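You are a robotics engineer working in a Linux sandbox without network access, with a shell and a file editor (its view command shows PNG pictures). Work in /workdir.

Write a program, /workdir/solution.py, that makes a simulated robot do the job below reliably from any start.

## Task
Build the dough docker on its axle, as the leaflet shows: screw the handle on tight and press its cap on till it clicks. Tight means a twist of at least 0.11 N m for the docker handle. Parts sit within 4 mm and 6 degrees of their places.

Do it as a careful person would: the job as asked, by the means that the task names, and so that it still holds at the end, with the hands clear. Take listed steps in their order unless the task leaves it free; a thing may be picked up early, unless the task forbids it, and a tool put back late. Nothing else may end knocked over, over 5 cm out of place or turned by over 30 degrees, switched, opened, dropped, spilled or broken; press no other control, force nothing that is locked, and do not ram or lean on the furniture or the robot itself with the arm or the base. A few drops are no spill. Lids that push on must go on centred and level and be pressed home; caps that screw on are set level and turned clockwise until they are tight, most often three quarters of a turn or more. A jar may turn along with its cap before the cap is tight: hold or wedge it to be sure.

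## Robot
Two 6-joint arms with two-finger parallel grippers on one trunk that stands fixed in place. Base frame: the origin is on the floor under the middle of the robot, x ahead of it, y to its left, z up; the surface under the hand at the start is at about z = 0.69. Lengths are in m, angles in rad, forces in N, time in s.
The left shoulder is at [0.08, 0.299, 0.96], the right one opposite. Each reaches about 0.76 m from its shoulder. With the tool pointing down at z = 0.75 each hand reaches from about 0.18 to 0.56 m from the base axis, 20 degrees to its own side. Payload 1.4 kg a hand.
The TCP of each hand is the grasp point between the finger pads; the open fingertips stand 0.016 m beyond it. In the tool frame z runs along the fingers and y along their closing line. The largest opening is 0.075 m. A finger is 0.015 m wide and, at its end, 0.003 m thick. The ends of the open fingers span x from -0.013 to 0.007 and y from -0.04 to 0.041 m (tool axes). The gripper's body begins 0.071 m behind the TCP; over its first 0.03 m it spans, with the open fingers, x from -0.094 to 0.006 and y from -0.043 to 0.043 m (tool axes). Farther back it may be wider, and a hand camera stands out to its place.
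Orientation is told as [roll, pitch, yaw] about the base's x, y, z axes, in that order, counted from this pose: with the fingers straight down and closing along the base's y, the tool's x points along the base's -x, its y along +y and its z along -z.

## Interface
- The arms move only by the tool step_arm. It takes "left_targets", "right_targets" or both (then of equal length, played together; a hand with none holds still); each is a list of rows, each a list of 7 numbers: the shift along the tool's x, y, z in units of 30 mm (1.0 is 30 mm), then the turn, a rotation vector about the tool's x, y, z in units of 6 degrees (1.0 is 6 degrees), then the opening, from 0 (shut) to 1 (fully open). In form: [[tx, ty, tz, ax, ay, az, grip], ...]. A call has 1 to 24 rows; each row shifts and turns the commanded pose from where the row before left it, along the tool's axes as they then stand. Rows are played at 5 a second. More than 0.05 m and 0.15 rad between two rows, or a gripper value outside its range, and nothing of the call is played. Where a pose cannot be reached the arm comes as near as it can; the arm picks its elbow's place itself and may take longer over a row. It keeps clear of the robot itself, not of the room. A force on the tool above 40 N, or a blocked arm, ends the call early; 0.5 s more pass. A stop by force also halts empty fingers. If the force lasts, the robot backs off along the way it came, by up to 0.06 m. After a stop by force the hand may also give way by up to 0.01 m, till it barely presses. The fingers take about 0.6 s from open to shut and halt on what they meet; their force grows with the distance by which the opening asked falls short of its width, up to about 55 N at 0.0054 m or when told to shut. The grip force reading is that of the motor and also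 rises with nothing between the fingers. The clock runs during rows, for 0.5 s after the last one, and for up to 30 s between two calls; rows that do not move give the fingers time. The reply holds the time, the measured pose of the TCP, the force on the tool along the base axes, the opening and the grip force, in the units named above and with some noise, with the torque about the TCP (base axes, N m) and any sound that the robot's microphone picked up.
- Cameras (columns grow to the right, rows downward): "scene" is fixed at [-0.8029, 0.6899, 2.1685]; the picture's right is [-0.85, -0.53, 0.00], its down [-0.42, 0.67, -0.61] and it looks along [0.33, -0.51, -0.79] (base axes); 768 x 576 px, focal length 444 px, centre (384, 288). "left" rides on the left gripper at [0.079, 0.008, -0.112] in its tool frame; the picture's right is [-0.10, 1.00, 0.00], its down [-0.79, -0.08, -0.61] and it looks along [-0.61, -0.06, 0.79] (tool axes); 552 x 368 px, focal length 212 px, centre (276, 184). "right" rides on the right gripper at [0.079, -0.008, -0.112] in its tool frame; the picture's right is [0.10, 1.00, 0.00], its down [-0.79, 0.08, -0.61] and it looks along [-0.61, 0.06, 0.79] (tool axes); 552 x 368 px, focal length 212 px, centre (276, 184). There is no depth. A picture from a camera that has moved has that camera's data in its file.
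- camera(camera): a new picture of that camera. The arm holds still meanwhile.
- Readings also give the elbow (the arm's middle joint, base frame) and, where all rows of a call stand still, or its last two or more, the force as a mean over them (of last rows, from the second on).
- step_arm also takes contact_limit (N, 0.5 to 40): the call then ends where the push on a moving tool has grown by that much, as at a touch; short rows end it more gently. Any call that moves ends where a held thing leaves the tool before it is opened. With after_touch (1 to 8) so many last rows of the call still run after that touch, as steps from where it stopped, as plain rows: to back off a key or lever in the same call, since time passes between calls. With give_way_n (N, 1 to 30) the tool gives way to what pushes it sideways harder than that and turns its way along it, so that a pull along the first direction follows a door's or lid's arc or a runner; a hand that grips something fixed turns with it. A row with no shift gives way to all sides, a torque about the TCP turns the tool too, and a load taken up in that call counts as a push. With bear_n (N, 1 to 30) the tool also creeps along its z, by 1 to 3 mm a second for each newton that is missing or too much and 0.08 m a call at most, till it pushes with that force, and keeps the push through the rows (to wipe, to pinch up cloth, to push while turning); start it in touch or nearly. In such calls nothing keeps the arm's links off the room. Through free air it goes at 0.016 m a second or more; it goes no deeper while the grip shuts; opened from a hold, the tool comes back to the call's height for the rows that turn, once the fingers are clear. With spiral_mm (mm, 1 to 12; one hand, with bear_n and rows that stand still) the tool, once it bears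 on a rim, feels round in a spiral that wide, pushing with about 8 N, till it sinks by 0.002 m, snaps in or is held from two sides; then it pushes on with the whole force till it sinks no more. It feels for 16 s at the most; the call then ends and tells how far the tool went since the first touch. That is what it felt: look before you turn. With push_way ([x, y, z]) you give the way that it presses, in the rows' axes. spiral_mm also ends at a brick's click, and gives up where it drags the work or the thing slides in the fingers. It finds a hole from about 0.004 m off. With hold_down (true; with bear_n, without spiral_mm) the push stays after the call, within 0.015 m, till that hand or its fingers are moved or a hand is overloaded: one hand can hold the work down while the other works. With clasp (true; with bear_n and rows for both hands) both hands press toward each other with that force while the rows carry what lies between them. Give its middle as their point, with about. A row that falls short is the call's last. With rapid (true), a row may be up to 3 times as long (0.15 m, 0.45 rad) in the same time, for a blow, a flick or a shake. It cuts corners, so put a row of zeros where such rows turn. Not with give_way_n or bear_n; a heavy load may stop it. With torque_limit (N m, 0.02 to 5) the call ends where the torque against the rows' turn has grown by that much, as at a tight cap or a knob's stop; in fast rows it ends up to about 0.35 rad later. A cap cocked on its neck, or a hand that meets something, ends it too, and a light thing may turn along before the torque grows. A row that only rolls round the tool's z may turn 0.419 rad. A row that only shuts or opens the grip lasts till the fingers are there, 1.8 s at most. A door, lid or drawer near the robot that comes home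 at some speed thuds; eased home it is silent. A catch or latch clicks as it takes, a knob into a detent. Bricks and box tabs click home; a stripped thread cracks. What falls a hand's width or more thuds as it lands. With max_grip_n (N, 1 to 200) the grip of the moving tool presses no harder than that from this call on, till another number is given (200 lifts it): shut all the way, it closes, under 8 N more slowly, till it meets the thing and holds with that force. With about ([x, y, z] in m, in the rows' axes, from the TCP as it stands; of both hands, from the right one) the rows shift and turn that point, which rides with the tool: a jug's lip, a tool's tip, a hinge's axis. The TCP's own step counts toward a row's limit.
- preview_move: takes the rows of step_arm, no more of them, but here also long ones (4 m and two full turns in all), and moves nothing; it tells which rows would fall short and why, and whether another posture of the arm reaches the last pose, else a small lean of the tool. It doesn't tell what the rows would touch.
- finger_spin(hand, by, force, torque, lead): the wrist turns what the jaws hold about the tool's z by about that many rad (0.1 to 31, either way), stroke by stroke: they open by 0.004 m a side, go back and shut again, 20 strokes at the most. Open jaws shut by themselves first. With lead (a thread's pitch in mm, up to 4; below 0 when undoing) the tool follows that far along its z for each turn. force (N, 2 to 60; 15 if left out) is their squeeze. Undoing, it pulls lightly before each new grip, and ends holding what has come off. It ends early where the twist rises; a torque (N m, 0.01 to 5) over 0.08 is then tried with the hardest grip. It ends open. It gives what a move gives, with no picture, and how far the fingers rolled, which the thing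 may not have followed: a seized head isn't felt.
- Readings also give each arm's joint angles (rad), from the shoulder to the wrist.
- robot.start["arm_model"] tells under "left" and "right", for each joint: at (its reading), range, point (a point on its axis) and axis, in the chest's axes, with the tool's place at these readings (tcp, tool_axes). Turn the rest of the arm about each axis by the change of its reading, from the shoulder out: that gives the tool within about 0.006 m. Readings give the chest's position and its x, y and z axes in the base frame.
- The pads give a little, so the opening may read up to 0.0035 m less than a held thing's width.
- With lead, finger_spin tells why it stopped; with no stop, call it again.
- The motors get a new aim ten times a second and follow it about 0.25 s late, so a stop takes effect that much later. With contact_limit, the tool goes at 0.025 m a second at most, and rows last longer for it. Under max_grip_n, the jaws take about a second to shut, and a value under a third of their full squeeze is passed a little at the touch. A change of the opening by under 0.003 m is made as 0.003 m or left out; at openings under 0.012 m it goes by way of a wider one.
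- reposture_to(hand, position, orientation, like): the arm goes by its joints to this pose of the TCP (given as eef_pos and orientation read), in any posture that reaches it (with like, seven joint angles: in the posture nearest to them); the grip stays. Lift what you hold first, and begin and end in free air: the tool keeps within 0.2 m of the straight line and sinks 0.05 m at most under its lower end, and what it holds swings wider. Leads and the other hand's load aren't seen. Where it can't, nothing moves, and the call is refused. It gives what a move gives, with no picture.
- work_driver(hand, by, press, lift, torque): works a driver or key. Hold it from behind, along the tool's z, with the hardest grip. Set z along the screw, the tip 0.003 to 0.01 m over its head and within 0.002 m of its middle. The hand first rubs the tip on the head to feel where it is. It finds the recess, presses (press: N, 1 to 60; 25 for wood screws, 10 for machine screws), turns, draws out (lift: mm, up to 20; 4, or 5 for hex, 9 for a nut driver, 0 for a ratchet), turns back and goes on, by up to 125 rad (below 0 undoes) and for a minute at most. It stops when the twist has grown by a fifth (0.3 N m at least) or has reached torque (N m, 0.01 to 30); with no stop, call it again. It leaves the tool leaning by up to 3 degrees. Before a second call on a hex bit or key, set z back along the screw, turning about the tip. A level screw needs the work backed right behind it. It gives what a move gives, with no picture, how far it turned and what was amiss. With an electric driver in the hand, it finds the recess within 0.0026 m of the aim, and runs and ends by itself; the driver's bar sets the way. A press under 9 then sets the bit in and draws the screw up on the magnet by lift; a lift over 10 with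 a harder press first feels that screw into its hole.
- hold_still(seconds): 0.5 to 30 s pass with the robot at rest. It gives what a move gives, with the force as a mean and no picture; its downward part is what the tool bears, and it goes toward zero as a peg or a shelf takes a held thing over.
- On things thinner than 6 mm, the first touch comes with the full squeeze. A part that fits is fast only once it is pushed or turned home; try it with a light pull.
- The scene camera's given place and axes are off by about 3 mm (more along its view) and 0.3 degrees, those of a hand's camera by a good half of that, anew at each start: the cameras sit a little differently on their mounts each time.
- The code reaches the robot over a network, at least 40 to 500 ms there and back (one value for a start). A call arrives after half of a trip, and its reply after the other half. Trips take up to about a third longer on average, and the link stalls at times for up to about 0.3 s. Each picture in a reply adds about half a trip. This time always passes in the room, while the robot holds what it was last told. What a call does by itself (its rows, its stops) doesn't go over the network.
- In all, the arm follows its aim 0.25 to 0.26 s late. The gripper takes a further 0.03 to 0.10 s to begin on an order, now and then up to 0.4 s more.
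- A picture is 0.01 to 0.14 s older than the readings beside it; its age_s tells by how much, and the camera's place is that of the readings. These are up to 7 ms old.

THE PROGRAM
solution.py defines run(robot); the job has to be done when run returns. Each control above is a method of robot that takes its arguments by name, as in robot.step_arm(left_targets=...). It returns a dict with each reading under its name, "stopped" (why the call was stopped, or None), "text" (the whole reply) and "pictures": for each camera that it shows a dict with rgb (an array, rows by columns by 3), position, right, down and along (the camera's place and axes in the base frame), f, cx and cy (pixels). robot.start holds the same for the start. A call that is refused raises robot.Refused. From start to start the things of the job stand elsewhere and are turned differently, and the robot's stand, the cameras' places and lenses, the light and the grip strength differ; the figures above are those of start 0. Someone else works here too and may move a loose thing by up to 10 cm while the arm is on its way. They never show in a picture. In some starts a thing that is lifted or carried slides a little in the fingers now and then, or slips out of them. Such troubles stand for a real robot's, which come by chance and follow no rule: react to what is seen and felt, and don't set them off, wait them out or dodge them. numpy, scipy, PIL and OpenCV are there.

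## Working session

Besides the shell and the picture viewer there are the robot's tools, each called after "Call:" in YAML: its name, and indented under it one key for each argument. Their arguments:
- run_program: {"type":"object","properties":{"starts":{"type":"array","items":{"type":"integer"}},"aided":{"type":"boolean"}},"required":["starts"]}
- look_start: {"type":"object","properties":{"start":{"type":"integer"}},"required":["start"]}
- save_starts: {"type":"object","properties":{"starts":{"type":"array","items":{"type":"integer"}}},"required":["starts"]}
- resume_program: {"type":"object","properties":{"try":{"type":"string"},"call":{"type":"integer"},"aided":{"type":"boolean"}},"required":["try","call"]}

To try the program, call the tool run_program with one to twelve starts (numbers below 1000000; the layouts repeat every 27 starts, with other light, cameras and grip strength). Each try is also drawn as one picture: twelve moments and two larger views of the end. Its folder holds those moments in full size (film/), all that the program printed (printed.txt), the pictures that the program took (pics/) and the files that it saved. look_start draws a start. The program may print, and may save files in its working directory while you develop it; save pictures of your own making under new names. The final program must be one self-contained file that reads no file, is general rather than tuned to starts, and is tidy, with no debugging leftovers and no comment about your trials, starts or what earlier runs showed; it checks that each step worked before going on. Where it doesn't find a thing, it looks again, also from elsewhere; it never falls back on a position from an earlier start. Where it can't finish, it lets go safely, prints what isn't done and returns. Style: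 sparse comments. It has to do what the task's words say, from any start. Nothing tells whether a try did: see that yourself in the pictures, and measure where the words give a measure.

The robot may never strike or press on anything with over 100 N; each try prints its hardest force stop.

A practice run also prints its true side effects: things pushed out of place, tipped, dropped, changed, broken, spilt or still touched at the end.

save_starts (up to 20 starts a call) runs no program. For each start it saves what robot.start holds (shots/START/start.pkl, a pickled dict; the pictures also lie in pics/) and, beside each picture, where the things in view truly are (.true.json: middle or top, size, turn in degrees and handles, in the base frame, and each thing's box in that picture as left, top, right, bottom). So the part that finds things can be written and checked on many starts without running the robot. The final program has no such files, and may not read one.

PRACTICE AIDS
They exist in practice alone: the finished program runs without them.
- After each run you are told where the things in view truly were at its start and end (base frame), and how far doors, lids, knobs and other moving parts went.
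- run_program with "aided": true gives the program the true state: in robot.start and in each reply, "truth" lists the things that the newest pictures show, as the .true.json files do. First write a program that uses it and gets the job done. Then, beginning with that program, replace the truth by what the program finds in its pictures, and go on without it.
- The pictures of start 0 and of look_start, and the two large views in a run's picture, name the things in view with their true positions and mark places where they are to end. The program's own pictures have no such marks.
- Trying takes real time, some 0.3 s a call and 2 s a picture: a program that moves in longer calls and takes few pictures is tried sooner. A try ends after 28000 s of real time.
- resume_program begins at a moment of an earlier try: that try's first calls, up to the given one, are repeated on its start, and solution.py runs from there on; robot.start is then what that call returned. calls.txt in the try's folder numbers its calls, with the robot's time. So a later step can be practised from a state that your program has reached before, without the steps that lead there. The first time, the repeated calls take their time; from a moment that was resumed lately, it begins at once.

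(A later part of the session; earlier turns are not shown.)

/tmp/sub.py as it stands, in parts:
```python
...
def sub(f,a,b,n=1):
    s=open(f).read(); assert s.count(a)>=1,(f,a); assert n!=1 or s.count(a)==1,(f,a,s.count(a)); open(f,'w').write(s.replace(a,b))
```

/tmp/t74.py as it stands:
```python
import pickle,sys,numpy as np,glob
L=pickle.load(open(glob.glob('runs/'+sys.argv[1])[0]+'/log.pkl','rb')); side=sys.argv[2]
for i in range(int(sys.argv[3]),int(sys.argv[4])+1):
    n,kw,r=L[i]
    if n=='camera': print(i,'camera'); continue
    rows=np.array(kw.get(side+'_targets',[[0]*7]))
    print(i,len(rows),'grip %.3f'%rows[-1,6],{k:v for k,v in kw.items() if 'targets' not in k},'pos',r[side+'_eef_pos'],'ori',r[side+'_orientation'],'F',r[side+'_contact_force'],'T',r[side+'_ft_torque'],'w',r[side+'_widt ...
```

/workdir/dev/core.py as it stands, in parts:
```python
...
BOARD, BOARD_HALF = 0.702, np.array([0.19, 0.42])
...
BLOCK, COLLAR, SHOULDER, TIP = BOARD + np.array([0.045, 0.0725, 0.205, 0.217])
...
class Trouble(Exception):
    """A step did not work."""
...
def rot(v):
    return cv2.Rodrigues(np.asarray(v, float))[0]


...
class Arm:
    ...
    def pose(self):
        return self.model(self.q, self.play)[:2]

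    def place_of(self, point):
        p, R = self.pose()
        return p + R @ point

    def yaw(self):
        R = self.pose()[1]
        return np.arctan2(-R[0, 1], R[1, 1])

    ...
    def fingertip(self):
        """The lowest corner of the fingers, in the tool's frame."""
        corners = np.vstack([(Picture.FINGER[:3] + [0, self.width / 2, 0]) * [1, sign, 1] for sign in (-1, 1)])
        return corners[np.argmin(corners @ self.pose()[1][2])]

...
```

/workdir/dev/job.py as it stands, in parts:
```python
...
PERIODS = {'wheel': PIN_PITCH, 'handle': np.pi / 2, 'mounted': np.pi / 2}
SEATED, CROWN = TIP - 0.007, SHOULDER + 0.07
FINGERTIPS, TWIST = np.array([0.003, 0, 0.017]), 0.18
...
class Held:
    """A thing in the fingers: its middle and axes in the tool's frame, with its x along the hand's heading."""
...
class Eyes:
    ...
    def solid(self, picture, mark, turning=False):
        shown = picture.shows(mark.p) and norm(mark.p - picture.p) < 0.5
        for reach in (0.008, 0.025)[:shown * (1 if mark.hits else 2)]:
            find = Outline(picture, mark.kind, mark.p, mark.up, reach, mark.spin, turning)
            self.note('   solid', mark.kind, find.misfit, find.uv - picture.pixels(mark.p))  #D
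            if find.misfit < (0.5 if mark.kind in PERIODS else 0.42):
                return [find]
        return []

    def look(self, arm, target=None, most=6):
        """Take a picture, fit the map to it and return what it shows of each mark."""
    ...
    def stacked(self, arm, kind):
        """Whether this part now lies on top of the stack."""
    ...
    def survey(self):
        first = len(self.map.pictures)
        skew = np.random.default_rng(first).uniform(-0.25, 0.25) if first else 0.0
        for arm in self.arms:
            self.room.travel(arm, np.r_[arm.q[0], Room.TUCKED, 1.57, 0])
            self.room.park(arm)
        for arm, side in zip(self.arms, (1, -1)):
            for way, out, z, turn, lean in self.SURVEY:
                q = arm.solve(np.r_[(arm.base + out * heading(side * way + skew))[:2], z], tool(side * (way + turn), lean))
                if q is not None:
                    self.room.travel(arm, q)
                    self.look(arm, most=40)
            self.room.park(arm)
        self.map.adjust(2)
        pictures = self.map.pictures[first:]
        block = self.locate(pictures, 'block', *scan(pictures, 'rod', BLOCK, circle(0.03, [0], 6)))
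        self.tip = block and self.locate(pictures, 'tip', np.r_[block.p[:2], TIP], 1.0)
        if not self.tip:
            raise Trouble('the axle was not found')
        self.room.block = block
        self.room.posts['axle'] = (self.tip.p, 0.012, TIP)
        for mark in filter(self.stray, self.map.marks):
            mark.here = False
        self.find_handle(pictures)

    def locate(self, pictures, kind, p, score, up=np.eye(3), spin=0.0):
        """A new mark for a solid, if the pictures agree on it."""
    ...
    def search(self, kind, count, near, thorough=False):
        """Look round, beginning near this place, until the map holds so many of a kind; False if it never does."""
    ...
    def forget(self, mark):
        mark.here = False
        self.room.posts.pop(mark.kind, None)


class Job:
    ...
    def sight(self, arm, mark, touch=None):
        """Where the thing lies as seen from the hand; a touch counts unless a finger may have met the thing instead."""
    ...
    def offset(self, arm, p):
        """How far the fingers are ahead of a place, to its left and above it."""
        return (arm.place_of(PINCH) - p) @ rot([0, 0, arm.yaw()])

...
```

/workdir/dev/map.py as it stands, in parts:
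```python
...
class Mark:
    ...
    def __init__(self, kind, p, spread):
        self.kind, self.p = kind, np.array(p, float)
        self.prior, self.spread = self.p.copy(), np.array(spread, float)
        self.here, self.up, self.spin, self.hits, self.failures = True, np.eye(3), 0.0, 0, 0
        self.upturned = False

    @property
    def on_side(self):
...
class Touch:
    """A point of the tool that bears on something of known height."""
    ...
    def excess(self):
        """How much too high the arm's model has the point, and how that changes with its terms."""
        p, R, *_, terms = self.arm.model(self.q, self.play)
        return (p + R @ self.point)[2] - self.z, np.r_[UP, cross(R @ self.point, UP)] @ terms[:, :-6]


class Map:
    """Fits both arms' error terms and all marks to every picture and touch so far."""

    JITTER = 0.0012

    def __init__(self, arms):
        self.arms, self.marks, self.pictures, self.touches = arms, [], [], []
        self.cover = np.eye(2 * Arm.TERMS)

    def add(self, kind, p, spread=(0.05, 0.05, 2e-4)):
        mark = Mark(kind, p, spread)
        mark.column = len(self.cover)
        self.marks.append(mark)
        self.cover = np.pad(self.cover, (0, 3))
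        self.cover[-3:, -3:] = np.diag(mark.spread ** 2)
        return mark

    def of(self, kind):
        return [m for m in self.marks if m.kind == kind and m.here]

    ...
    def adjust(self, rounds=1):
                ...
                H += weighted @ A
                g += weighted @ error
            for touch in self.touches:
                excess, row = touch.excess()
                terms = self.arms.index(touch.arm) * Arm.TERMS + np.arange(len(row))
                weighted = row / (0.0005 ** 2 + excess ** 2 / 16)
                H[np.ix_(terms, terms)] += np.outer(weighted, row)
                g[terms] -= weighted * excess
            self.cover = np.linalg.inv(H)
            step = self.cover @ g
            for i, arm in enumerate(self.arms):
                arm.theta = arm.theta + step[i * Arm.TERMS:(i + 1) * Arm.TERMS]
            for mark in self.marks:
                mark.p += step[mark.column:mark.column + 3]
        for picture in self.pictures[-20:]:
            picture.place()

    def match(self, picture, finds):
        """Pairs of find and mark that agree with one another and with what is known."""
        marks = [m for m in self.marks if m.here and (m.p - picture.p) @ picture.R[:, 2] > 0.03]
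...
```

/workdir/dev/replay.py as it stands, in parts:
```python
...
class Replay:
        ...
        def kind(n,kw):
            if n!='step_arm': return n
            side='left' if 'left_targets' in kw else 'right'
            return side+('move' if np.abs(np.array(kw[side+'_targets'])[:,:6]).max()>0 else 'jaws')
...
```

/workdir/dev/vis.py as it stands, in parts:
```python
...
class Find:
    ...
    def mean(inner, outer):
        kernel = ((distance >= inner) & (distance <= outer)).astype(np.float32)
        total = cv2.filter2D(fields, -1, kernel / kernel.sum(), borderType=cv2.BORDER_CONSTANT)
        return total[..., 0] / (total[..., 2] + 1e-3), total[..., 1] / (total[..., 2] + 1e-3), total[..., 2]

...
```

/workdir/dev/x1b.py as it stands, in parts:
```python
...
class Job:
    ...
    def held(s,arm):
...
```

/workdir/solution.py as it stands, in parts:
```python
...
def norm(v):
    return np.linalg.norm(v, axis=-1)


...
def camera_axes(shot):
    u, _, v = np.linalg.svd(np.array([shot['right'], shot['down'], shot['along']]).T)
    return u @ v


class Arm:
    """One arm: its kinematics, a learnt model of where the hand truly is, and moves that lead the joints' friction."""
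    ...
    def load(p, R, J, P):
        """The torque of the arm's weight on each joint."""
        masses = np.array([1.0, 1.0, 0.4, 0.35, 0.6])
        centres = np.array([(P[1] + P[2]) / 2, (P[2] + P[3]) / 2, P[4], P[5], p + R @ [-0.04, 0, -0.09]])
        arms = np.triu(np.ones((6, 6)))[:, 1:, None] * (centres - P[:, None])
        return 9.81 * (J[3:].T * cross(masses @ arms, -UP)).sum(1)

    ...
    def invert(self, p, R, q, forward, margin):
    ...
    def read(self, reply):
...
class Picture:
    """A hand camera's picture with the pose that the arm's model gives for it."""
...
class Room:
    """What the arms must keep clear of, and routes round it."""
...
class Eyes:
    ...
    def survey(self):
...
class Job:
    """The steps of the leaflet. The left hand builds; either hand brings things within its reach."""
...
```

```bash
cd /workdir; cat > /tmp/t80.py <<'EOF'
"""t80.py RUN STARTRUN: survey of a final-build run, offline."""
import sys,glob,json,pickle,numpy as np,cv2,os
np.set_printoptions(precision=4,suppress=True,linewidth=200)
run=glob.glob('/workdir/runs/'+sys.argv[1])[0]
start=pickle.load(open(glob.glob('/workdir/runs/'+sys.argv[2])[0]+'/log.pkl','rb'))[0][2]
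os.chdir('/tmp')
G={'__name__':'s'}; exec(open('/workdir/solution.py').read(),G); globals().update({k:v for k,v in G.items() if not k.startswith('__') and k!='run'})
fs=sorted(glob.glob(run+'/pics/*.json'),key=lambda f:int(f.split('/')[-1].split('_')[0]))[3:]
class R: pass
r=R(); r.start=start; r.Refused=Exception
def note(*a): print('   ',*[round(float(x),4) if isinstance(x,(float,np.floating)) else x for x in a])
r.note=note
def tn(p):
    t=min(start['truth'],key=lambda t:norm(p-t['centre'])); return '%s d=%s'%(t['name'].split()[-1],((p-t['centre'])*1e3).round(1))
r.truth_near=tn
job=Job(r); it=iter(fs)
def shoot(arm):
    f=next(it); j=json.load(open(f)); print(f.split('/')[-1]); assert arm.side in f
    shot={k:np.array(v) if isinstance(v,list) else v for k,v in j.items()}; shot['rgb']=cv2.imread(f[:-4]+'png')[...,::-1]
    Rr=camera_axes(shot)@arm.eye_axes.T; p=shot['position']-Rr@arm.eye
    out=p-arm.base
    q,_=arm.invert(p,Rr,np.array([np.arctan2(out[1],out[0])*arm.axes[0,2],0.7,1.4,0.8,1.57,0]),arm.chain,0.0)
    arm.play=np.clip(arm.play+(q-arm.q)/0.003,-1,1); arm.q=q
    return Picture(shot,arm,q)
Arm.shoot=shoot; Room.travel=lambda *a,**k:None; Room.park=lambda *a,**k:None
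job.eyes.survey()
for m in job.map.marks: note('mark',m.kind,m.hits,m.p,tn(m.p))
for p in job.map.pictures: print([(m.kind[:3],) + tuple(e.round(1).tolist()) for (m,_,_),e in zip(p.seen,p.error.reshape(-1,2))])
if len(sys.argv)>3: exec(open(sys.argv[3]).read())
EOF
python3 /tmp/t80.py 045_start2012 046_start2012
```

```text
010_left.json
       new wheel [0.3648 0.1271 0.7065] 0.379
       new flange [0.3586 0.0432 0.7065] 0.6345
       new wheel [0.4512 0.1391 0.7065] 0.4401
       new flange [ 0.36   -0.04    0.7065] 0.6291
       new wheel [0.5689 0.2126 0.7065] 0.5382
       new cap [ 0.4018 -0.1717  0.708 ] 0.3755
       new wheel [0.6029 0.1237 0.7065] 0.5133
    look left 7 7 0.0
013_left.json
       new wheel [0.4855 0.2327 0.7065] 0.5623
       new spacer [ 0.4845 -0.1366  0.706 ] 0.4802
       new spacer [ 0.4976 -0.1943  0.706 ] 0.5518
       new spacer [ 0.5909 -0.1088  0.706 ] 0.4848
    look left 8 8 0.0859
017_left.json
    look left 6 6 0.1094
021_left.json
       new wheel [0.5382 0.3636 0.7065] 0.4809
    look left 9 9 0.0673
024_left.json
       new wheel [0.3552 0.2502 0.7065] 0.2972
    look left 8 8 0.0837
027_left.json
    look left 4 4 0.0644
029_left.json
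    look left 7 7 0.066
035_right.json
       new spacer [ 0.4998 -0.2047  0.706 ] 0.3851
       new spacer [ 0.5664 -0.1232  0.706 ] 0.4096
       new spacer [ 0.5804 -0.1932  0.706 ] 0.4049
    look right 10 10 0.2147
038_right.json
    look right 12 12 0.0741
042_right.json
    look right 9 9 0.1037
046_right.json
    look right 8 8 0.0764
049_right.json
    look right 8 8 0.1579
052_right.json
    look right 4 4 0.0761
054_right.json
    look right 5 5 0.1359
    locate block [0.453 0.036 0.747] 0.1656 [(0.37, -0.002, -0.001), (0.31, -0.002, -0.002), (0.26, -0.001, -0.0), (0.34, -0.003, -0.001), (0.3, -0.002, -0.0), (0.45, -0.001, -0.0), (0.33, -0.001, -0.002), (0.27, -0.001, -0.003), (0.29, -0.002, -0.003), (0.44, 0.001, -0.003)]
    locate tip [0.4542 0.0345 0.919 ] 1.0 [(0.29, 0.005, -0.001), (0.33, -0.008, 0.016), (0.41, -0.01, 0.006), (0.45, 0.0, -0.0), (0.41, -0.009, -0.016), (0.44, 0.002, 0.001)]
    locate handle [ 0.537 -0.3    0.737] 0.1155 [(0.48, 0.002, -0.001), (0.44, 0.004, -0.001), (0.44, 0.004, 0.001), (0.47, 0.002, 0.001), (0.45, -0.003, 0.002)]
    mark wheel 7 [0.362  0.1572 0.7066] wheel d=[ 1.  -0.8  0.6]
    mark flange 8 [0.3543 0.0714 0.7064] flange d=[ 0.3 -3.6  0.4]
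    mark wheel 8 [0.4506 0.17   0.7065] wheel d=[ 4.6 -0.   0.5]
    mark flange 6 [ 0.3543 -0.011   0.7065] flange d=[ 0.3 -6.   0.5]
    mark wheel 6 [0.5737 0.2462 0.7065] wheel d=[9.7 3.2 0.5]
    mark cap 7 [ 0.3913 -0.1363  0.708 ] ring d=[-77.7 -39.3   2. ]
    mark wheel 7 [0.6024 0.1544 0.7065] wheel d=[10.4 -0.6  0.5]
    mark wheel 6 [0.4903 0.2692 0.7065] wheel d=[6.3 4.2 0.5]
    mark spacer 8 [ 0.4734 -0.1072  0.706 ] ring d=[  4.4 -10.2   0. ]
    mark spacer 8 [ 0.4834 -0.162   0.7061] ring d=[  4.4 -12.    0.1]
    mark spacer 8 [ 0.5772 -0.0797  0.706 ] ring d=[ 8.2 -9.7 -0. ]
    mark wheel 4 [0.5449 0.3843 0.7065] wheel d=[8.9 9.3 0.5]
    mark wheel 3 [0.3642 0.2657 0.7065] wheel d=[1.2 3.7 0.5]
    mark spacer 7 [ 0.4984 -0.2346  0.706 ] ring d=[  4.4 -14.6  -0. ]
    mark spacer 6 [ 0.5668 -0.1522  0.706 ] ring d=[  7.8 -12.2   0. ]
    mark spacer 6 [ 0.5814 -0.2246  0.706 ] ring d=[  7.4 -14.6  -0. ]
    mark block 8 [0.4631 0.0349 0.747 ] flange d=[109.1  39.9  41. ]
    mark tip 4 [0.4606 0.0354 0.9189] flange d=[106.6 -39.6 212.9]
    mark handle 5 [ 0.5424 -0.3029  0.737 ] handle d=[  8.4 -17.9   0. ]
[('whe', 0.3, 0.2), ('fla', 0.1, -0.1), ('whe', 0.2, 0.3), ('fla', -0.2, -0.2), ('whe', 0.1, 0.2), ('cap', 0.2, 0.0), ('whe', 0.1, 0.1), ('blo', 0.1, -0.2)]
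[('whe', 0.2, -0.4), ('whe', 0.2, -0.4), ('whe', 0.1, -0.3), ('cap', 0.0, -0.2), ('whe', 0.1, -0.3), ('spa', -0.2, -0.3), ('spa', 0.0, -0.2), ('spa', 0.1, -0.3), ('blo', -0.3, -0.3), ('tip', 0.5, 5.6)]
[('whe', -0.4, -0.1), ('fla', -0.4, -0.5), ('fla', 0.0, -0.2), ('whe', -0.2, -0.1), ('whe', -0.0, -0.1), ('whe', 0.0, -0.1), ('blo', 0.3, -0.1), ('tip', 1.2, -3.0)]
[('spa', -0.2, 0.3), ('spa', -0.2, 0.3), ('spa', 0.0, 0.2), ('cap', -0.0, 0.4), ('whe', -0.1, 0.3), ('whe', -0.1, 0.2), ('whe', 0.0, 0.3), ('whe', -0.1, 0.3), ('whe', -0.2, 0.2), ('blo', 0.1, -0.2), ('tip', -0.2, -1.5)]
[('whe', -0.1, 0.1), ('whe', -0.1, 0.2), ('whe', -0.0, 0.0), ('whe', 0.0, -0.1), ('fla', -0.3, 0.1), ('fla', -0.1, 0.2), ('whe', -0.0, -0.1), ('whe', -0.1, 0.0), ('blo', 0.1, -0.0)]
[('whe', 0.1, 0.0), ('whe', 0.1, 0.0), ('whe', 0.3, 0.1), ('whe', 0.1, 0.1)]
[('whe', 0.0, 0.1), ('whe', -0.0, 0.1), ('whe', 0.0, 0.0), ('whe', -0.1, 0.1), ('whe', -0.1, -0.0), ('whe', 0.1, 0.1), ('fla', 0.3, 0.1)]
[('spa', -0.1, 0.0), ('spa', -0.1, 0.1), ('whe', 0.1, 0.6), ('cap', 0.1, -0.0), ('spa', 0.1, -0.0), ('fla', -0.2, 0.7), ('fla', -0.0, -0.5), ('spa', -0.1, 0.2), ('spa', 0.1, 0.0), ('spa', 0.2, 0.0)]
[('spa', 0.0, -0.3), ('spa', -0.0, -0.3), ('whe', 0.1, -0.3), ('whe', 0.1, -0.3), ('whe', 0.0, -0.2), ('whe', -0.0, -0.2), ('spa', -0.2, -0.3), ('spa', 0.1, -0.3), ('spa', -0.1, -0.2), ('spa', 0.2, -0.3), ('fla', -0.1, -0.2), ('whe', 0.3, -0.1), ('blo', -0.3, 0.2), ('han', -0.7, -0.2)]
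[('cap', 0.1, -0.0), ('spa', 0.0, 0.2), ('spa', 0.1, 0.2), ('spa', 0.0, -0.1), ('spa', 0.1, -0.2), ('spa', 0.1, 0.1), ('spa', 0.2, 0.1), ('fla', -0.0, -0.0), ('fla', 0.1, -0.0), ('blo', -0.1, 0.1), ('tip', 0.1, -1.8)]
[('whe', 0.3, 0.6), ('spa', 0.1, 0.4), ('spa', 0.1, 0.5), ('spa', 0.2, 0.4), ('spa', 0.1, 0.5), ('spa', 0.2, 0.5), ('spa', 0.1, 0.6), ('whe', 0.1, 0.7), ('blo', -0.0, 0.2), ('han', -0.4, 0.8)]
[('fla', -0.0, 0.0), ('spa', 0.1, 0.1), ('spa', 0.1, 0.2), ('spa', -0.0, 0.2), ('spa', -0.1, 0.1), ('spa', -0.3, -0.1), ('fla', -0.1, -0.1), ('cap', 0.0, -0.4), ('han', -0.1, 0.8)]
[('spa', -0.3, -0.3), ('spa', -0.3, -0.1), ('spa', -0.3, -0.4), ('spa', -0.4, -0.4), ('han', 0.4, -0.0)]
[('spa', 0.1, -0.0), ('spa', 0.0, -0.0), ('spa', 0.1, -0.2), ('spa', 0.2, -0.0), ('cap', 0.4, 0.0), ('han', 0.5, -1.7)]
```

```bash
cd /workdir; cat runs/045_start2012/printed.txt; awk '$4=="camera"{n++} n>=31 && n<=35' runs/045_start2012/calls.txt | tr '\n' ';'; echo; cat > /tmp/t81.py <<'EOF'
arm=job.left; eyes=job.eyes
mark=min(job.map.of('flange'),key=lambda m:norm(m.p-[0.354,0.075,0.706]))
arm.width=0.052
def true_err():
    print('   tip',(eyes.tip.p-[0.459,0.04,0.919])*1e3,'block',(job.room.block.p-[0.459,0.04,0.747])*1e3)
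p=job.sight(arm,mark)
def touchsight():
    global p
    real=Arm.shoot
    pic=real(arm); Arm.shoot=lambda a:pic
    t=Touch(arm,arm.fingertip(),BOARD); p=job.sight(arm,mark,t); Arm.shoot=real
    print('   seen',job.offset(arm,p)*1e3, 'excess',t.excess()[0]*1e3); true_err()
touchsight(); touchsight()
arm.width=0.0385; eyes.forget(mark); at,Rr=arm.pose()
arm.held=Held('flange',(p-at)@Rr*[1,0,1],Rr.T@rot([0,0,arm.yaw()]))
for k in range(17):
    eyes.look(arm); true_err()
    print('   held at',(arm.place_of(arm.held.p)-eyes.tip.p)@rot([0,0,arm.yaw()])*1e3, arm.held.p*1e3)
arm.held=None; arm.width=0.052
print(eyes.stacked(arm,'flange'))
EOF
python3 /tmp/t80.py 045_start2012 046_start2012 /tmp/t81.py | sed -n '/060_left/,$p'
```

```text
Stopped: the wheel does not go on.
Not done: thread a wheel, thread a spacer, thread a wheel, thread a spacer, thread a wheel, thread a spacer, thread a wheel, thread a spacer, thread a wheel, thread a spacer, thread a wheel, thread a spacer, thread a wheel, thread a flange, set the handle on, tighten it, press the cap on.
131 275.0 s camera;132 278.4 s step_arm;133 278.6 s camera;134 280.2 s step_arm;135 281.3 s step_arm;136 283.2 s step_arm;137 284.7 s step_arm;138 286.8 s step_arm;139 289.0 s step_arm;140 289.2 s camera;141 292.4 s step_arm;142 292.6 s camera;143 295.1 s step_arm;144 296.6 s step_arm;145 298.1 s step_arm;146 299.6 s step_arm;147 303.9 s step_arm;148 305.2 s step_arm;149 308.3 s step_arm;150 308.5 s camera;151 313.3 s step_arm;
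060_left.json
       solid block 0.5214 [-3.9 -2.1]
       target 0.7007 (np.True_, array([-1.8424, -5.4875]))
    JUMP [ 4.8039 -2.4163 -0.3314] [-0.0051 -0.0068  0.0046] ['wheel', 'wheel', 'flange', 'flange'] [ 2.4734 -8.6967  2.6582 -4.3763 -1.8424 -5.4875 -3.4142 -3.7343]
    look left 4 4 3.6098
070_left.json
       target 0.6593 (np.True_, array([ 0.6532, -3.78  ]))
    look left 3 3 3.9657
    touch 2.5582
   seen [6.1135 1.6076 0.3249] excess 0.21878392996999008
   tip [ 1.335  -4.0146 -0.1001] block [ 4.3302 -4.8591 -0.0174]
077_left.json
       target 0.6764 (np.True_, array([ 0.2243, -1.9668]))
    look left 3 3 1.6276
    touch 0.4207
   seen [0.7984 1.2668 0.2937] excess 0.1379955067983829
   tip [ 1.12   -3.9484 -0.1016] block [ 4.1944 -4.8578 -0.017 ]
081_left.json
       held 0.8155 [ 0.2152 -1.0544 -0.    ] 0.0 0.2618 w 0.0385 flange d=[-0.4 -2.4 56.2]
       middle left -0.5272
    look left 5 5 1.6055
   tip [ 0.9015 -3.8073 -0.105 ] block [ 4.0277 -4.7959 -0.0177]
   held at [-108.0985  -36.8372 -157.9746] [ 1.1479 -0.5272 13.573 ]
085_left.json
       held 0.817 [-0.5098 -0.7011  0.    ] 0.0 0.2618 w 0.0385 flange d=[102.4 -38.6 246.3]
       middle left -1.1413
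       solid block 0.4285 [-2.   0.1]
    look left 6 6 0.9343
   tip [ 0.4606 -3.4603 -0.1117] block [ 3.63   -4.5944 -0.0202]
   held at [-1.4069 -1.2517 36.1659] [ 1.6264 -0.6142 13.397 ]
087_left.json
       held 0.7903 [-0.1125 -0.0417 -0.    ] 0.0 0.2618 w 0.0385 flange d=[113.3 -32.5 226.9]
       middle left -1.4693
       solid block 0.4446 [0.5 0.8]
    look left 6 6 0.6356
   tip [ 0.2022 -3.0893 -0.1119] block [ 3.4242 -4.3477 -0.0221]
   held at [ 1.7049  9.2734 14.0409] [ 1.7319 -0.3279 13.3582]
098_left.json
       held 0.808 [ 0.021  -0.1845  0.    ] 0.0 0.2618 w 0.0385 flange d=[103.6 -32.9 251.9]
       middle left -1.7255
       solid tip 0.3659 [ 1.5 -5.4]
       solid block 0.4311 [-0.3  4.6]
    look left 6 6 1.7507
   tip [-1.857  -0.1463 -0.1375] block [ 3.0235 -3.9774 -0.0287]
   held at [-0.4496  0.9484 39.4709] [ 1.7122 -0.2562 13.3653]
100_left.json
       held 0.7878 [0.2016 0.4061 0.    ] 0.0 0.2618 w 0.0385 flange d=[104.1 -35.7 229.1]
       middle left -1.6505
       solid block 0.4492 [-0.7  3.8]
    look left 5 5 0.5663
   tip [-3.14    0.3063 -0.1169] block [ 2.0638 -4.4107 -0.0353]
   held at [ 2.0506  0.4894 14.8092] [ 1.523  0.075 13.435]
114_left.json
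       held 0.8449 [-0.2052 -0.1295 -0.    ] 0.0 0.2618 w 0.0385 flange d=[ 99.3 -35.  251.3]
       middle left -1.6778
       solid tip 0.3491 [ 1.7 -3.8]
       solid block 0.4155 [0.9 3.4]
    look left 7 7 1.6747
   tip [-5.0466  2.0113 -0.1022] block [ 2.1602 -5.7832 -0.0308]
   held at [ 0.4347 -2.5879 38.0366] [ 1.7156 -0.0273 13.3643]
116_left.json
       held 0.8263 [-0.1521  0.014   0.    ] 0.0 0.2618 w 0.0385 flange d=[101.8 -38.4 228.5]
       middle left -1.6844
       solid block 0.4277 [-0.4  2.1]
    look left 5 5 0.1865
   tip [-6.1418  2.5945 -0.0893] block [ 0.6176 -5.0987 -0.0357]
   held at [ 6.2934 -2.5322 14.8155] [ 1.8584 -0.0066 13.312 ]
125_left.json
       held 0.8663 [-0.1627  0.1115  0.    ] 0.0 0.2618 w 0.0385 flange d=[ 96.4 -35.2 252.2]
       solid tip 0.3592 [0.3 0.1]
       solid block 0.4164 [0.5 4.8]
    look left 7 7 1.1412
   tip [-6.7937  3.3558 -0.0794] block [ 1.1705 -5.9883 -0.0355]
   held at [ 0.8191 -3.7817 38.7509] [ 2.0112  0.1049 13.2561]
127_left.json
       held 0.8795 [-0.1841  0.3706  0.    ] 0.0 0.2618 w 0.0385 flange d=[ 96.  -34.2 229.6]
       solid block 0.448 [0.6 3. ]
    look left 5 5 0.2999
   tip [-7.2572  3.5869 -0.0777] block [ 0.3889 -5.5313 -0.0332]
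   held at [ 0.7573 -3.4656 16.0908] [ 2.1842  0.4755 13.1931]
136_left.json
       held 0.8648 [ 0.4033 -0.6924  0.    ] 0.0 0.2618 w 0.0385 flange d=[ 96.  -35.6 252.1]
       solid tip 0.3513 [-0.5 -0.9]
       solid block 0.4183 [0.2 2.9]
    look left 7 7 0.8403
   tip [-7.5641  3.9958 -0.0735] block [ 0.9287 -5.9683 -0.0346]
   held at [ 1.971  -4.1374 39.1899] [ 1.8053 -0.2169 13.3312]
138_left.json
       held 0.8745 [-1.0264 -0.0204 -0.    ] 0.0 0.2618 w 0.0385 flange d=[ 92.8 -31.4 228. ]
       solid block 0.4487 [0.  0.1]
    look left 6 6 0.5258
   tip [-7.979   4.125  -0.0735] block [ 0.3277 -6.0151 -0.0339]
   held at [-2.6624 -3.5411 14.5019] [ 2.769  -0.2373 12.9781]
146_left.json
       held 0.8507 [ 0.9437 -0.0503 -0.    ] 0.0 0.2618 w 0.0385 flange d=[ 93.9 -28.1 252. ]
       solid tip 0.3541 [-0.8 -2.4]
       solid block 0.4191 [0.  3.8]
    look left 6 6 1.4896
   tip [-7.9711  4.6446 -0.0742] block [ 1.3454 -6.4687 -0.0222]
   held at [-3.9887 -0.1672 39.3902] [ 1.8829 -0.2876 13.3027]
149_left.json
       held 0.8918 [-0.6793  0.4982 -0.    ] 0.0 0.2618 w 0.0385 flange d=[ 94.6 -27.5 228.7]
       solid block 0.4467 [-0.2  2.7]
    look left 6 6 1.2474
   tip [-8.6063  4.8363 -0.0696] block [ 0.5819 -6.7256 -0.0314]
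   held at [-3.3046  0.3755 14.5746] [ 2.5209  0.2106 13.0694]
162_left.json
       held 0.8535 [ 0.5158 -0.4906  0.    ] 0.0 0.2618 w 0.0385 flange d=[ 94.3 -28.3 254.1]
       solid tip 0.3502 [3.1 3.3]
       solid block 0.4062 [ 2.1 -0.2]
    look left 7 7 1.5954
   tip [-8.4066  4.2923 -0.0655] block [ 0.4969 -6.6875 -0.0325]
   held at [-3.452  -0.6285 41.2147] [ 2.0364 -0.28   13.2465]
164_left.json
       held 0.8451 [-0.2758  0.1569 -0.    ] 0.0 0.2618 w 0.0385 flange d=[ 98.4 -31.4 229. ]
       middle left -1.746
       solid block 0.4496 [1.8 0.3]
    look left 4 4 1.1906
   tip [-8.3144  4.325  -0.0699] block [ 0.9028 -6.7687 -0.0265]
   held at [ 1.8535  0.6638 16.4584] [ 2.2955 -0.0615 13.1517]
172_left.json
       held 0.8546 [ 0.1132  0.0524 -0.    ] 0.0 0.2618 w 0.0385 flange d=[ 92.7 -27.4 250.8]
       solid tip 0.3643 [ 1.1 -2.9]
       solid block 0.4206 [1.1 1.1]
    look left 6 6 1.0445
   tip [-8.1436  4.5625 -0.0742] block [ 1.4478 -6.8051 -0.0223]
   held at [-4.9187 -0.6649 38.3063] [ 2.1892 -0.0092 13.1907]
174_left.json
       held 0.9066 [ 0.7479  0.6767 -0.    ] 0.0 0.2618 w 0.0385 flange d=[ 92.2 -25.  227.2]
       solid block 0.4511 [ 0.3 -1.5]
    look left 5 5 0.2396
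   tip [-8.3896  4.6412 -0.0717] block [ 1.2778 -6.8341 -0.0228]
   held at [-6.9729  0.4611 13.9692] [ 1.4871  0.6676 13.4487]
183_left.json
    stacked flange 0.8375 [-5.6904 -1.1686] flange d=[ 96.6 -30.4  73. ]
False
```

```bash
cd /workdir; cat > /tmp/t82.py <<'EOF'
import glob,re,numpy as np
np.set_printoptions(precision=2,suppress=True,linewidth=200)
T=[];D=[];S={}
for d in sorted(glob.glob('runs/03[3-9]_*')+glob.glob('runs/04[0-4]_*')):
    try: L=open(d+'/notes.txt').read().splitlines()
    except: continue
    m={}
    for l in L:
        a=re.search(r'solid tip ([\d.]+) \[(.*)\]',l)
        if a: T.append([float(a[1]),*map(float,a[2].split())])
        a=re.search(r'mark (block|tip) \d+ \[(.*?)\]',l)
        if a: m[a[1]]=np.array(a[2].split(),float)
        a=re.search(r'stacked (\w+) ([\d.]+) (\[.*?\] )?TRUE (\w+) d=\[(.*?)\]',l)
        if a: S.setdefault((a[1],bool(a[3])),[]).append((float(a[2]),np.linalg.norm(np.array(a[3][1:-2].split(),float)) if a[3] else 0,d[5:],l[:110]))
    if len(m)==2: D.append((m['tip']-m['block'])[:2]*1e3)
T=np.array(T);D=np.array(D)
print(len(T),'misfit pct',np.percentile(T[:,0],[5,25,50,75,90,95,99]))
for lo,hi in ((0,.26),(.26,.29),(.29,.32),(.32,.35),(.35,.38),(.38,.42),(.42,1)):
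    t=T[(T[:,0]>=lo)&(T[:,0]<hi)]
    if len(t): print(lo,hi,len(t),'dv mean %.2f sd %.2f  |dv|>3: %.2f'%(t[:,2].mean(),t[:,2].std(),(abs(t[:,2])>3).mean()))
print('tip-block',len(D),D.mean(0),D.std(0),np.sort(np.linalg.norm(D,axis=1))[::-1][:20])
for k,v in S.items():
    x=np.array([a[0] for a in v]); print(k,len(v),np.percentile(x,[0,1,10,50,90,99,100]),np.percentile([a[1] for a in v],[50,99,100]))
    for a in v:
        if k[1] and (a[0]>0.8 or a[1]>3) or not k[1] and (a[0]>0.3)!=(k[0]=='spacer'): print('    ',a[2],a[3])
EOF
python3 /tmp/t82.py
```

```text
634 misfit pct [0.22 0.24 0.27 0.44 0.49 0.51 0.54]
0 0.26 283 dv mean 0.25 sd 0.99  |dv|>3: 0.00
0.26 0.29 88 dv mean -0.05 sd 1.08  |dv|>3: 0.01
0.29 0.32 32 dv mean -0.66 sd 1.08  |dv|>3: 0.03
0.32 0.35 18 dv mean -3.40 sd 6.41  |dv|>3: 0.22
0.35 0.38 14 dv mean 0.56 sd 4.74  |dv|>3: 0.29
0.38 0.42 22 dv mean 0.30 sd 1.25  |dv|>3: 0.00
0.42 1 177 dv mean -48.06 sd 613.70  |dv|>3: 0.36
tip-block 48 [ 0.56 -0.1 ] [0.69 0.5 ] [2.53 1.9  1.88 1.75 1.57 1.49 1.41 1.34 1.3  1.3  1.26 1.26 1.2  1.17 1.12 1.03 0.99 0.92 0.91 0.91]
('flange', True) 94 [0.4  0.41 0.51 0.68 0.89 0.91 0.91] [ 1.08  8.89 10.46]
     035_start13 [756] stacked flange 0.8264 [-1.3049  1.5658] TRUE flange d=[-0.6  1.9  1. ] yaw -108.0 tilt 0
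     035_start6 [634] stacked flange 0.8481 [0.1974 0.1502] TRUE flange d=[6.8 3.8 1. ] yaw -118.0 tilt 0
     035_start9 [642] stacked flange 0.8017 [-0.9086  1.1634] TRUE flange d=[ 2.6 -3.2  1. ] yaw -88.0 tilt 0
     036_start14 [722] stacked flange 0.8984 [ 0.0681 -4.1733] TRUE flange d=[-3.   5.7  1. ] yaw 139.0 tilt 0
     036_start16 [635] stacked flange 0.8573 [-1.4632  1.1053] TRUE flange d=[-0.1  1.8  1. ] yaw 143.0 tilt 0
     036_start18 [608] stacked flange 0.8858 [-1.0608  1.9256] TRUE flange d=[ 4.1 -4.1  1. ] yaw 134.0 tilt 0
     036_start22 [663] stacked flange 0.8866 [-1.5094  0.3533] TRUE flange d=[-7.4 -1.1  1. ] yaw 150.0 tilt 0
     036_start25 [660] stacked flange 0.8488 [-0.7079  0.2616] TRUE flange d=[-7.3  4.5  1. ] yaw 144.0 tilt 0
     036_start66 [655] stacked flange 0.9139 [ 4.6254 -7.4579] TRUE flange d=[ 3.3 -6.3  1. ] yaw -173.0 tilt 0
     037_start56 [748] stacked flange 0.8656 [ 7.5342 -7.2608] TRUE flange d=[ 2.2 -4.2  1. ] yaw 144.0 tilt 0
     037_start59 [659] stacked flange 0.9012 [-0.8032  4.2167] TRUE flange d=[-29.4 -15.7   1. ] yaw -81.0 tilt 0
     037_start62 [619] stacked flange 0.8274 [-0.6729  0.4136] TRUE flange d=[ 1.6 -2.3  1. ] yaw 169.0 tilt 0
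     037_start74 [730] stacked flange 0.9121 [-0.8875  1.2044] TRUE flange d=[-6.  -0.3  1. ] yaw 153.0 tilt 0
     037_start75 [720] stacked flange 0.8043 [-0.8058  2.0126] TRUE flange d=[1.2 0.2 1. ] yaw 153.0 tilt 0
     037_start77 [670] stacked flange 0.9122 [ 7.3612 -0.1426] TRUE flange d=[0.6 1.3 1. ] yaw -109.0 tilt 0
     037_start78 [557] stacked flange 0.8701 [-1.7044  1.2929] TRUE flange d=[-3.   0.3  1. ] yaw 142.0 tilt 0
     037_start80 [689] stacked flange 0.8112 [-2.0864  1.4771] TRUE flange d=[-0.6  1.5  1. ] yaw 148.0 tilt 0
     037_start93 [681] stacked flange 0.8587 [-1.4777  0.768 ] TRUE flange d=[ 3.1 -2.2  1. ] yaw -131.0 tilt 0
     038_start108 [641] stacked flange 0.8964 [-1.2345  1.0626] TRUE flange d=[2.1 1.2 1. ] yaw 143.0 tilt 0
     038_start109 [700] stacked flange 0.8807 [ 1.3284 -0.1479] TRUE flange d=[ 0.4 -0.8  1. ] yaw 150.0 tilt 0
     038_start114 [671] stacked flange 0.8511 [-2.3176 -1.4016] TRUE flange d=[5.3 4.6 1. ] yaw 140.0 tilt 0
     038_start117 [706] stacked flange 0.844 [ 4.7137 -5.5842] TRUE flange d=[1.8 4.  1. ] yaw 141.0 tilt 0
     038_start118 [733] stacked flange 0.9037 [ 6.2554 -4.783 ] TRUE flange d=[-5.7 -3.4  1. ] yaw 154.0 tilt 0
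     038_start119 [547] stacked flange 0.845 [-2.0808  0.7444] TRUE flange d=[1.3 3.  1. ] yaw 154.0 tilt 0
     038_start121 [739] stacked flange 0.8636 [-1.4675  2.9411] TRUE flange d=[-0.9 -6.2  1. ] yaw 140.0 tilt 0
     038_start125 [690] stacked flange 0.8281 [-0.7155  1.205 ] TRUE flange d=[ 2.1 -0.7  1. ] yaw 144.0 tilt 0
     040_start1016 [684] stacked flange 0.8398 [-1.3689  1.3575] TRUE flange d=[ 0.2 -3.1  1. ] yaw 143.0 tilt 0
     040_start1019 [692] stacked flange 0.8259 [-0.74    1.0375] TRUE flange d=[-2.6 -1.7  1. ] yaw 151.0 tilt 0
     040_start1022 [675] stacked flange 0.8995 [-0.858   0.3736] TRUE flange d=[-2.3 -1.2  1. ] yaw 136.0 tilt 0
     040_start1025 [639] stacked flange 0.8205 [-1.034   1.1242] TRUE flange d=[-4.8 -3.6  1. ] yaw 138.0 tilt 0
     040_start1031 [633] stacked flange 0.8676 [-0.7869  1.5637] TRUE flange d=[-6.5 -0.1  1. ] yaw 154.0 tilt 0
     044_start226 [762] stacked flange 0.8347 [-0.8297  1.3252] TRUE flange d=[-4.6 -4.9  1. ] yaw 156.0 tilt 0
     044_start228 [618] stacked flange 0.8743 [-1.2741  1.3906] TRUE flange d=[ 0.6 -1.6  1. ] yaw -131.0 tilt 0
     044_start235 [641] stacked flange 0.8858 [-1.7389  2.4863] TRUE flange d=[-3.4 -9.6  1. ] yaw -64.0 tilt 0
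     044_start236 [663] stacked flange 0.819 [-1.3193  0.2079] TRUE flange d=[-4.6 -0.   1. ] yaw 152.0 tilt 0
     044_start240 [546] stacked flange 0.8629 [-1.8648  0.402 ] TRUE flange d=[-0.5 -4.1  1. ] yaw 143.0 tilt 0
('wheel', True) 48 [0.4  0.41 0.44 0.55 0.61 0.67 0.68] [0.99 2.7  2.85]
('spacer', False) 288 [1. 1. 1. 1. 1. 1. 1.] [0. 0. 0.]
('wheel', False) 287 [0. 0. 0. 0. 0. 0. 0.] [0. 0. 0.]
```

```bash
cd /workdir/dev; nproc; cp map.py map_v10.py
PYTHONPATH=/tmp python3 - <<'EOF'
from sub import *
sub('map.py', "        self.upturned = False\n\n    @property", "        self.upturned, self.over = False, None\n\n    @property")
sub('map.py', """            self.cover = np.linalg.inv(H)
""", """            for mark in self.marks:
                if mark.over:
                    plumb = np.eye(2, len(g), mark.column) - np.eye(2, len(g), mark.over.column)
                    H += plumb.T @ plumb / self.PLUMB ** 2
                    g -= (mark.p - mark.over.p)[:2] @ plumb / self.PLUMB ** 2
            self.cover = np.linalg.inv(H)
""")
sub('map.py', "    JITTER = 0.0012\n", "    JITTER, PLUMB = 0.0012, 0.0007\n")
sub('job.py', """            if find.misfit < (0.5 if mark.kind in PERIODS else 0.42):
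""", """            if find.misfit < MISFITS.get(mark.kind, 0.42):
""")
sub('job.py', """SEATED, CROWN =""", """# The worst fit of an outline that counts; the tip's would slide down the rod.
MISFITS = {'handle': 0.5, 'mounted': 0.5, 'wheel': 0.5, 'tip': 0.32}
SEATED, CROWN =""")
sub('job.py', """        self.tip = block and self.locate(pictures, 'tip', np.r_[block.p[:2], TIP], 1.0)
        if not self.tip:
            raise Trouble('the axle was not found')
        self.room.block = block
""", """        if not block:
            raise Trouble('the axle was not found')
        self.room.block, self.tip = block, self.map.add('tip', np.r_[block.p[:2], TIP])
        self.tip.over = block
        self.map.adjust()
""")
EOF
cat > /tmp/t83.py <<'EOF'
"""t83.py SRC RUN UPTO [tipmisfit]: relative error of held part and axle at the hovers, and scale after the survey."""
import sys,os,glob,io,numpy as np
os.environ['OMP_NUM_THREADS']='1'
sys.path.insert(0,'/workdir/dev'); import replay
import cv2; cv2.setNumThreads(1)
np.set_printoptions(precision=1,suppress=True,linewidth=250)
run=glob.glob('/workdir/runs/%s'%sys.argv[2])[0]; wd='/tmp/rp_%d'%os.getpid(); os.makedirs(wd,exist_ok=True); os.chdir(wd)
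G=replay.load(sys.argv[1]); R=replay.Replay(run,int(sys.argv[3]))
if len(sys.argv)>4: G['MISFITS']['tip']=float(sys.argv[4])
T0=R.start['truth']; fl=[t for t in T0 if 'flange' in t['name']]
ax=None
for n,k,r in R.L[::-1]:
    for t in r.get('truth') or []:
        if ax is None and t['centre'][2]>0.77 and ('wheel' in t['name']): ax=np.array(t['centre'])
out=[];info={}
Job,Eyes,Arm,Map=G['Job'],G['Eyes'],G['Arm'],G['Map']
look=Eyes.look
def look2(self,arm,*a,**k):
    s=look(self,arm,*a,**k)
    if arm.held and self.tip and arm.held.kind in G['STACK']:
        h=arm.place_of(arm.held.p); d=h-self.tip.p
        if np.linalg.norm(d[:2])<0.02 and d[2]<0.022:
            T=[t for t in R.L[R.i][2].get('truth') or [] if t['centre'][2]>0.915]
            if T: out.append(np.r_[(d-(np.array(T[0]['centre'])-np.r_[ax[:2],0.919]))@G['rot']([0,0,arm.yaw()])*1e3])
    return s
Eyes.look=look2
sv=Eyes.survey
def sv2(self):
    sv(self); A=[];B=[]
    for t in T0:
        m=min(self.map.marks,key=lambda m:np.linalg.norm(m.p-t['centre']))
        if np.linalg.norm(m.p-t['centre'])<0.025 and t['centre'][2]<0.71: A.append(m.p[:2]); B.append(t['centre'][:2])
    A=np.array(A);B=np.array(B); info['scale']=100*(np.linalg.norm(A-A.mean(0))/np.linalg.norm(B-B.mean(0))-1)
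Eyes.survey=sv2
feel=Map.feel
def feel2(self,t):
    info.setdefault('touch',t.excess()[0]*1e3); return feel(self,t)
Map.feel=feel2
why=''
try: G['run'](R)
except replay.End as e: why=str(e)
o=np.array(out).reshape(-1,3)
print('%-16s scale %5.1f%% touch %5.1f | %s at %d | ahead'%(sys.argv[2],info.get('scale',99),info.get('touch',99),why[:14],R.i),o[:,0],'left',o[:,1])
EOF
./mk.sh job.py; cp ../solution.py /tmp/v1.py; cat core.py map_v10.py vis.py solid.py room.py rec.py job_v10.py > /tmp/v0.py
cd /workdir; time (python3 /tmp/t83.py /tmp/v0.py 046_start2012 300 & python3 /tmp/t83.py /tmp/v1.py 046_start2012 300 & wait)
```

```text
2
046_start2012    scale   0.9% touch   0.0 | diverged at 74 at 74 | ahead [-0.7  0.6] left [ 0.4 -0.3]
046_start2012    scale   0.3% touch  -0.5 | diverged at 74 at 74 | ahead [-0.3  0.6] left [ 0.3 -0.3]
real	0m25.737s
user	0m49.858s
sys	0m0.702s
```

```bash
cd /workdir; for d in /tmp/rp_*; do tail -8 $d/notes.txt | cut -c1-250; echo; done; python3 /tmp/t74.py 046_start2012 left 68 78
```

```text
[66]    solid block 0.4109 [0.  1.4]
[66] look left 6 6 0.6291
[68]    held 0.8312 [-0.0729  0.0728 -0.    ] 0.0 0.2618 w 0.0386 TRUE flange d=[-5.  -4.   0.9] yaw -91.0 tilt 5
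[68]    middle left -1.2954
[68]    solid block 0.4105 [0.3 0.2]
[68] look left 5 5 0.1759
[86] hover (0, 0) [0.4533 0.0366 0.919 ] TRUE flange d=[ -5.7  -3.4 -49. ] yaw -91.0 tilt 7
[86] mate (1.2 -0.8 3.7) (1.0 -0.0 3.5) (0.2 1.4 7.8) (0.1 1.1 6.9) (0.1 1.0 -2.7) (0.1 0.7 -12.4) (0.1 10.0 -64.2) (0.1 10.0 -64.2) (0.1 10.0 -64.2) (0.1 10.0 -64.2) (0.1 10.0 -64.2) (0.1 10.0 -64.2)

[74]    solid block 0.4116 [-0.1  1.3]
[74] look left 7 7 0.5501
[76]    held 0.8318 [-0.0319  0.075  -0.    ] 0.0 0.2618 w 0.0386 TRUE flange d=[-4.5 -4.9  0.9] yaw -91.0 tilt 5
[76]    middle left -1.336
[76]    solid block 0.4161 [0.1 0.9]
[76] look left 5 5 0.3354
[94] hover (0, 0) [0.4539 0.0356 0.919 ] TRUE flange d=[ -5.1  -4.4 -49. ] yaw -91.0 tilt 7
[94] mate (1.3 -0.9 3.8) (1.0 -0.1 3.6) (0.2 1.4 7.9) (0.2 1.0 7.0) (0.2 1.0 -2.7) (0.1 0.6 -12.3) (0.2 10.1 -64.2) (0.2 10.1 -64.2) (0.2 10.1 -64.2) (0.2 10.1 -64.2) (0.2 10.1 -64.2) (0.2 10.1 -64.2)

68 camera
69 4 grip 0.000 {} pos [0.4544, 0.0349, 0.9455] ori [-0.004, -0.403, -0.787] F [-1.7, 0.8, -1.5] T [0.0, 0.01, 0.03] w 0.0386
70 5 grip 0.000 {} pos [0.4553, 0.0333, 0.9503] ori [-0.002, -0.414, -0.789] F [2.2, -1.0, -0.7] T [0.0, 0.01, -0.01] w 0.0386
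71 4 grip 0.000 {} pos [0.4553, 0.0339, 0.9489] ori [-0.002, -0.41, -0.787] F [0.9, -0.9, 0.1] T [-0.02, 0.0, 0.01] w 0.0386
72 6 grip 0.000 {} pos [0.4546, 0.0339, 0.9373] ori [-0.009, -0.388, -0.785] F [-0.3, 0.1, -0.3] T [-0.03, -0.03, 0.02] w 0.0386
73 4 grip 0.000 {} pos [0.454, 0.0347, 0.9275] ori [-0.014, -0.367, -0.784] F [-1.1, 1.2, 1.1] T [-0.06, -0.01, 0.01] w 0.0386
74 19 grip 0.000 {} pos [0.4551, 0.0342, 0.8758] ori [-0.014, -0.367, -0.784] F [-0.6, -0.4, 0.7] T [0.0, 0.03, -0.01] w 0.0386
75 2 grip 0.687 {} pos [0.4554, 0.0343, 0.8737] ori [-0.014, -0.368, -0.782] F [0.0, -0.4, -0.1] T [-0.02, 0.01, -0.03] w 0.0515
76 12 grip 0.687 {} pos [0.4223, 0.0692, 0.8914] ori [-0.007, -0.374, -0.792] F [1.6, -1.9, 0.2] T [0.05, 0.02, 0.02] w 0.0515
77 camera
78 24 grip 0.240 {} pos [0.4445, 0.1659, 0.7809] ori [0.011, -0.447, -0.536] F [1.2, -0.8, 1.5] T [0.02, 0.07, -0.02] w 0.0175
```

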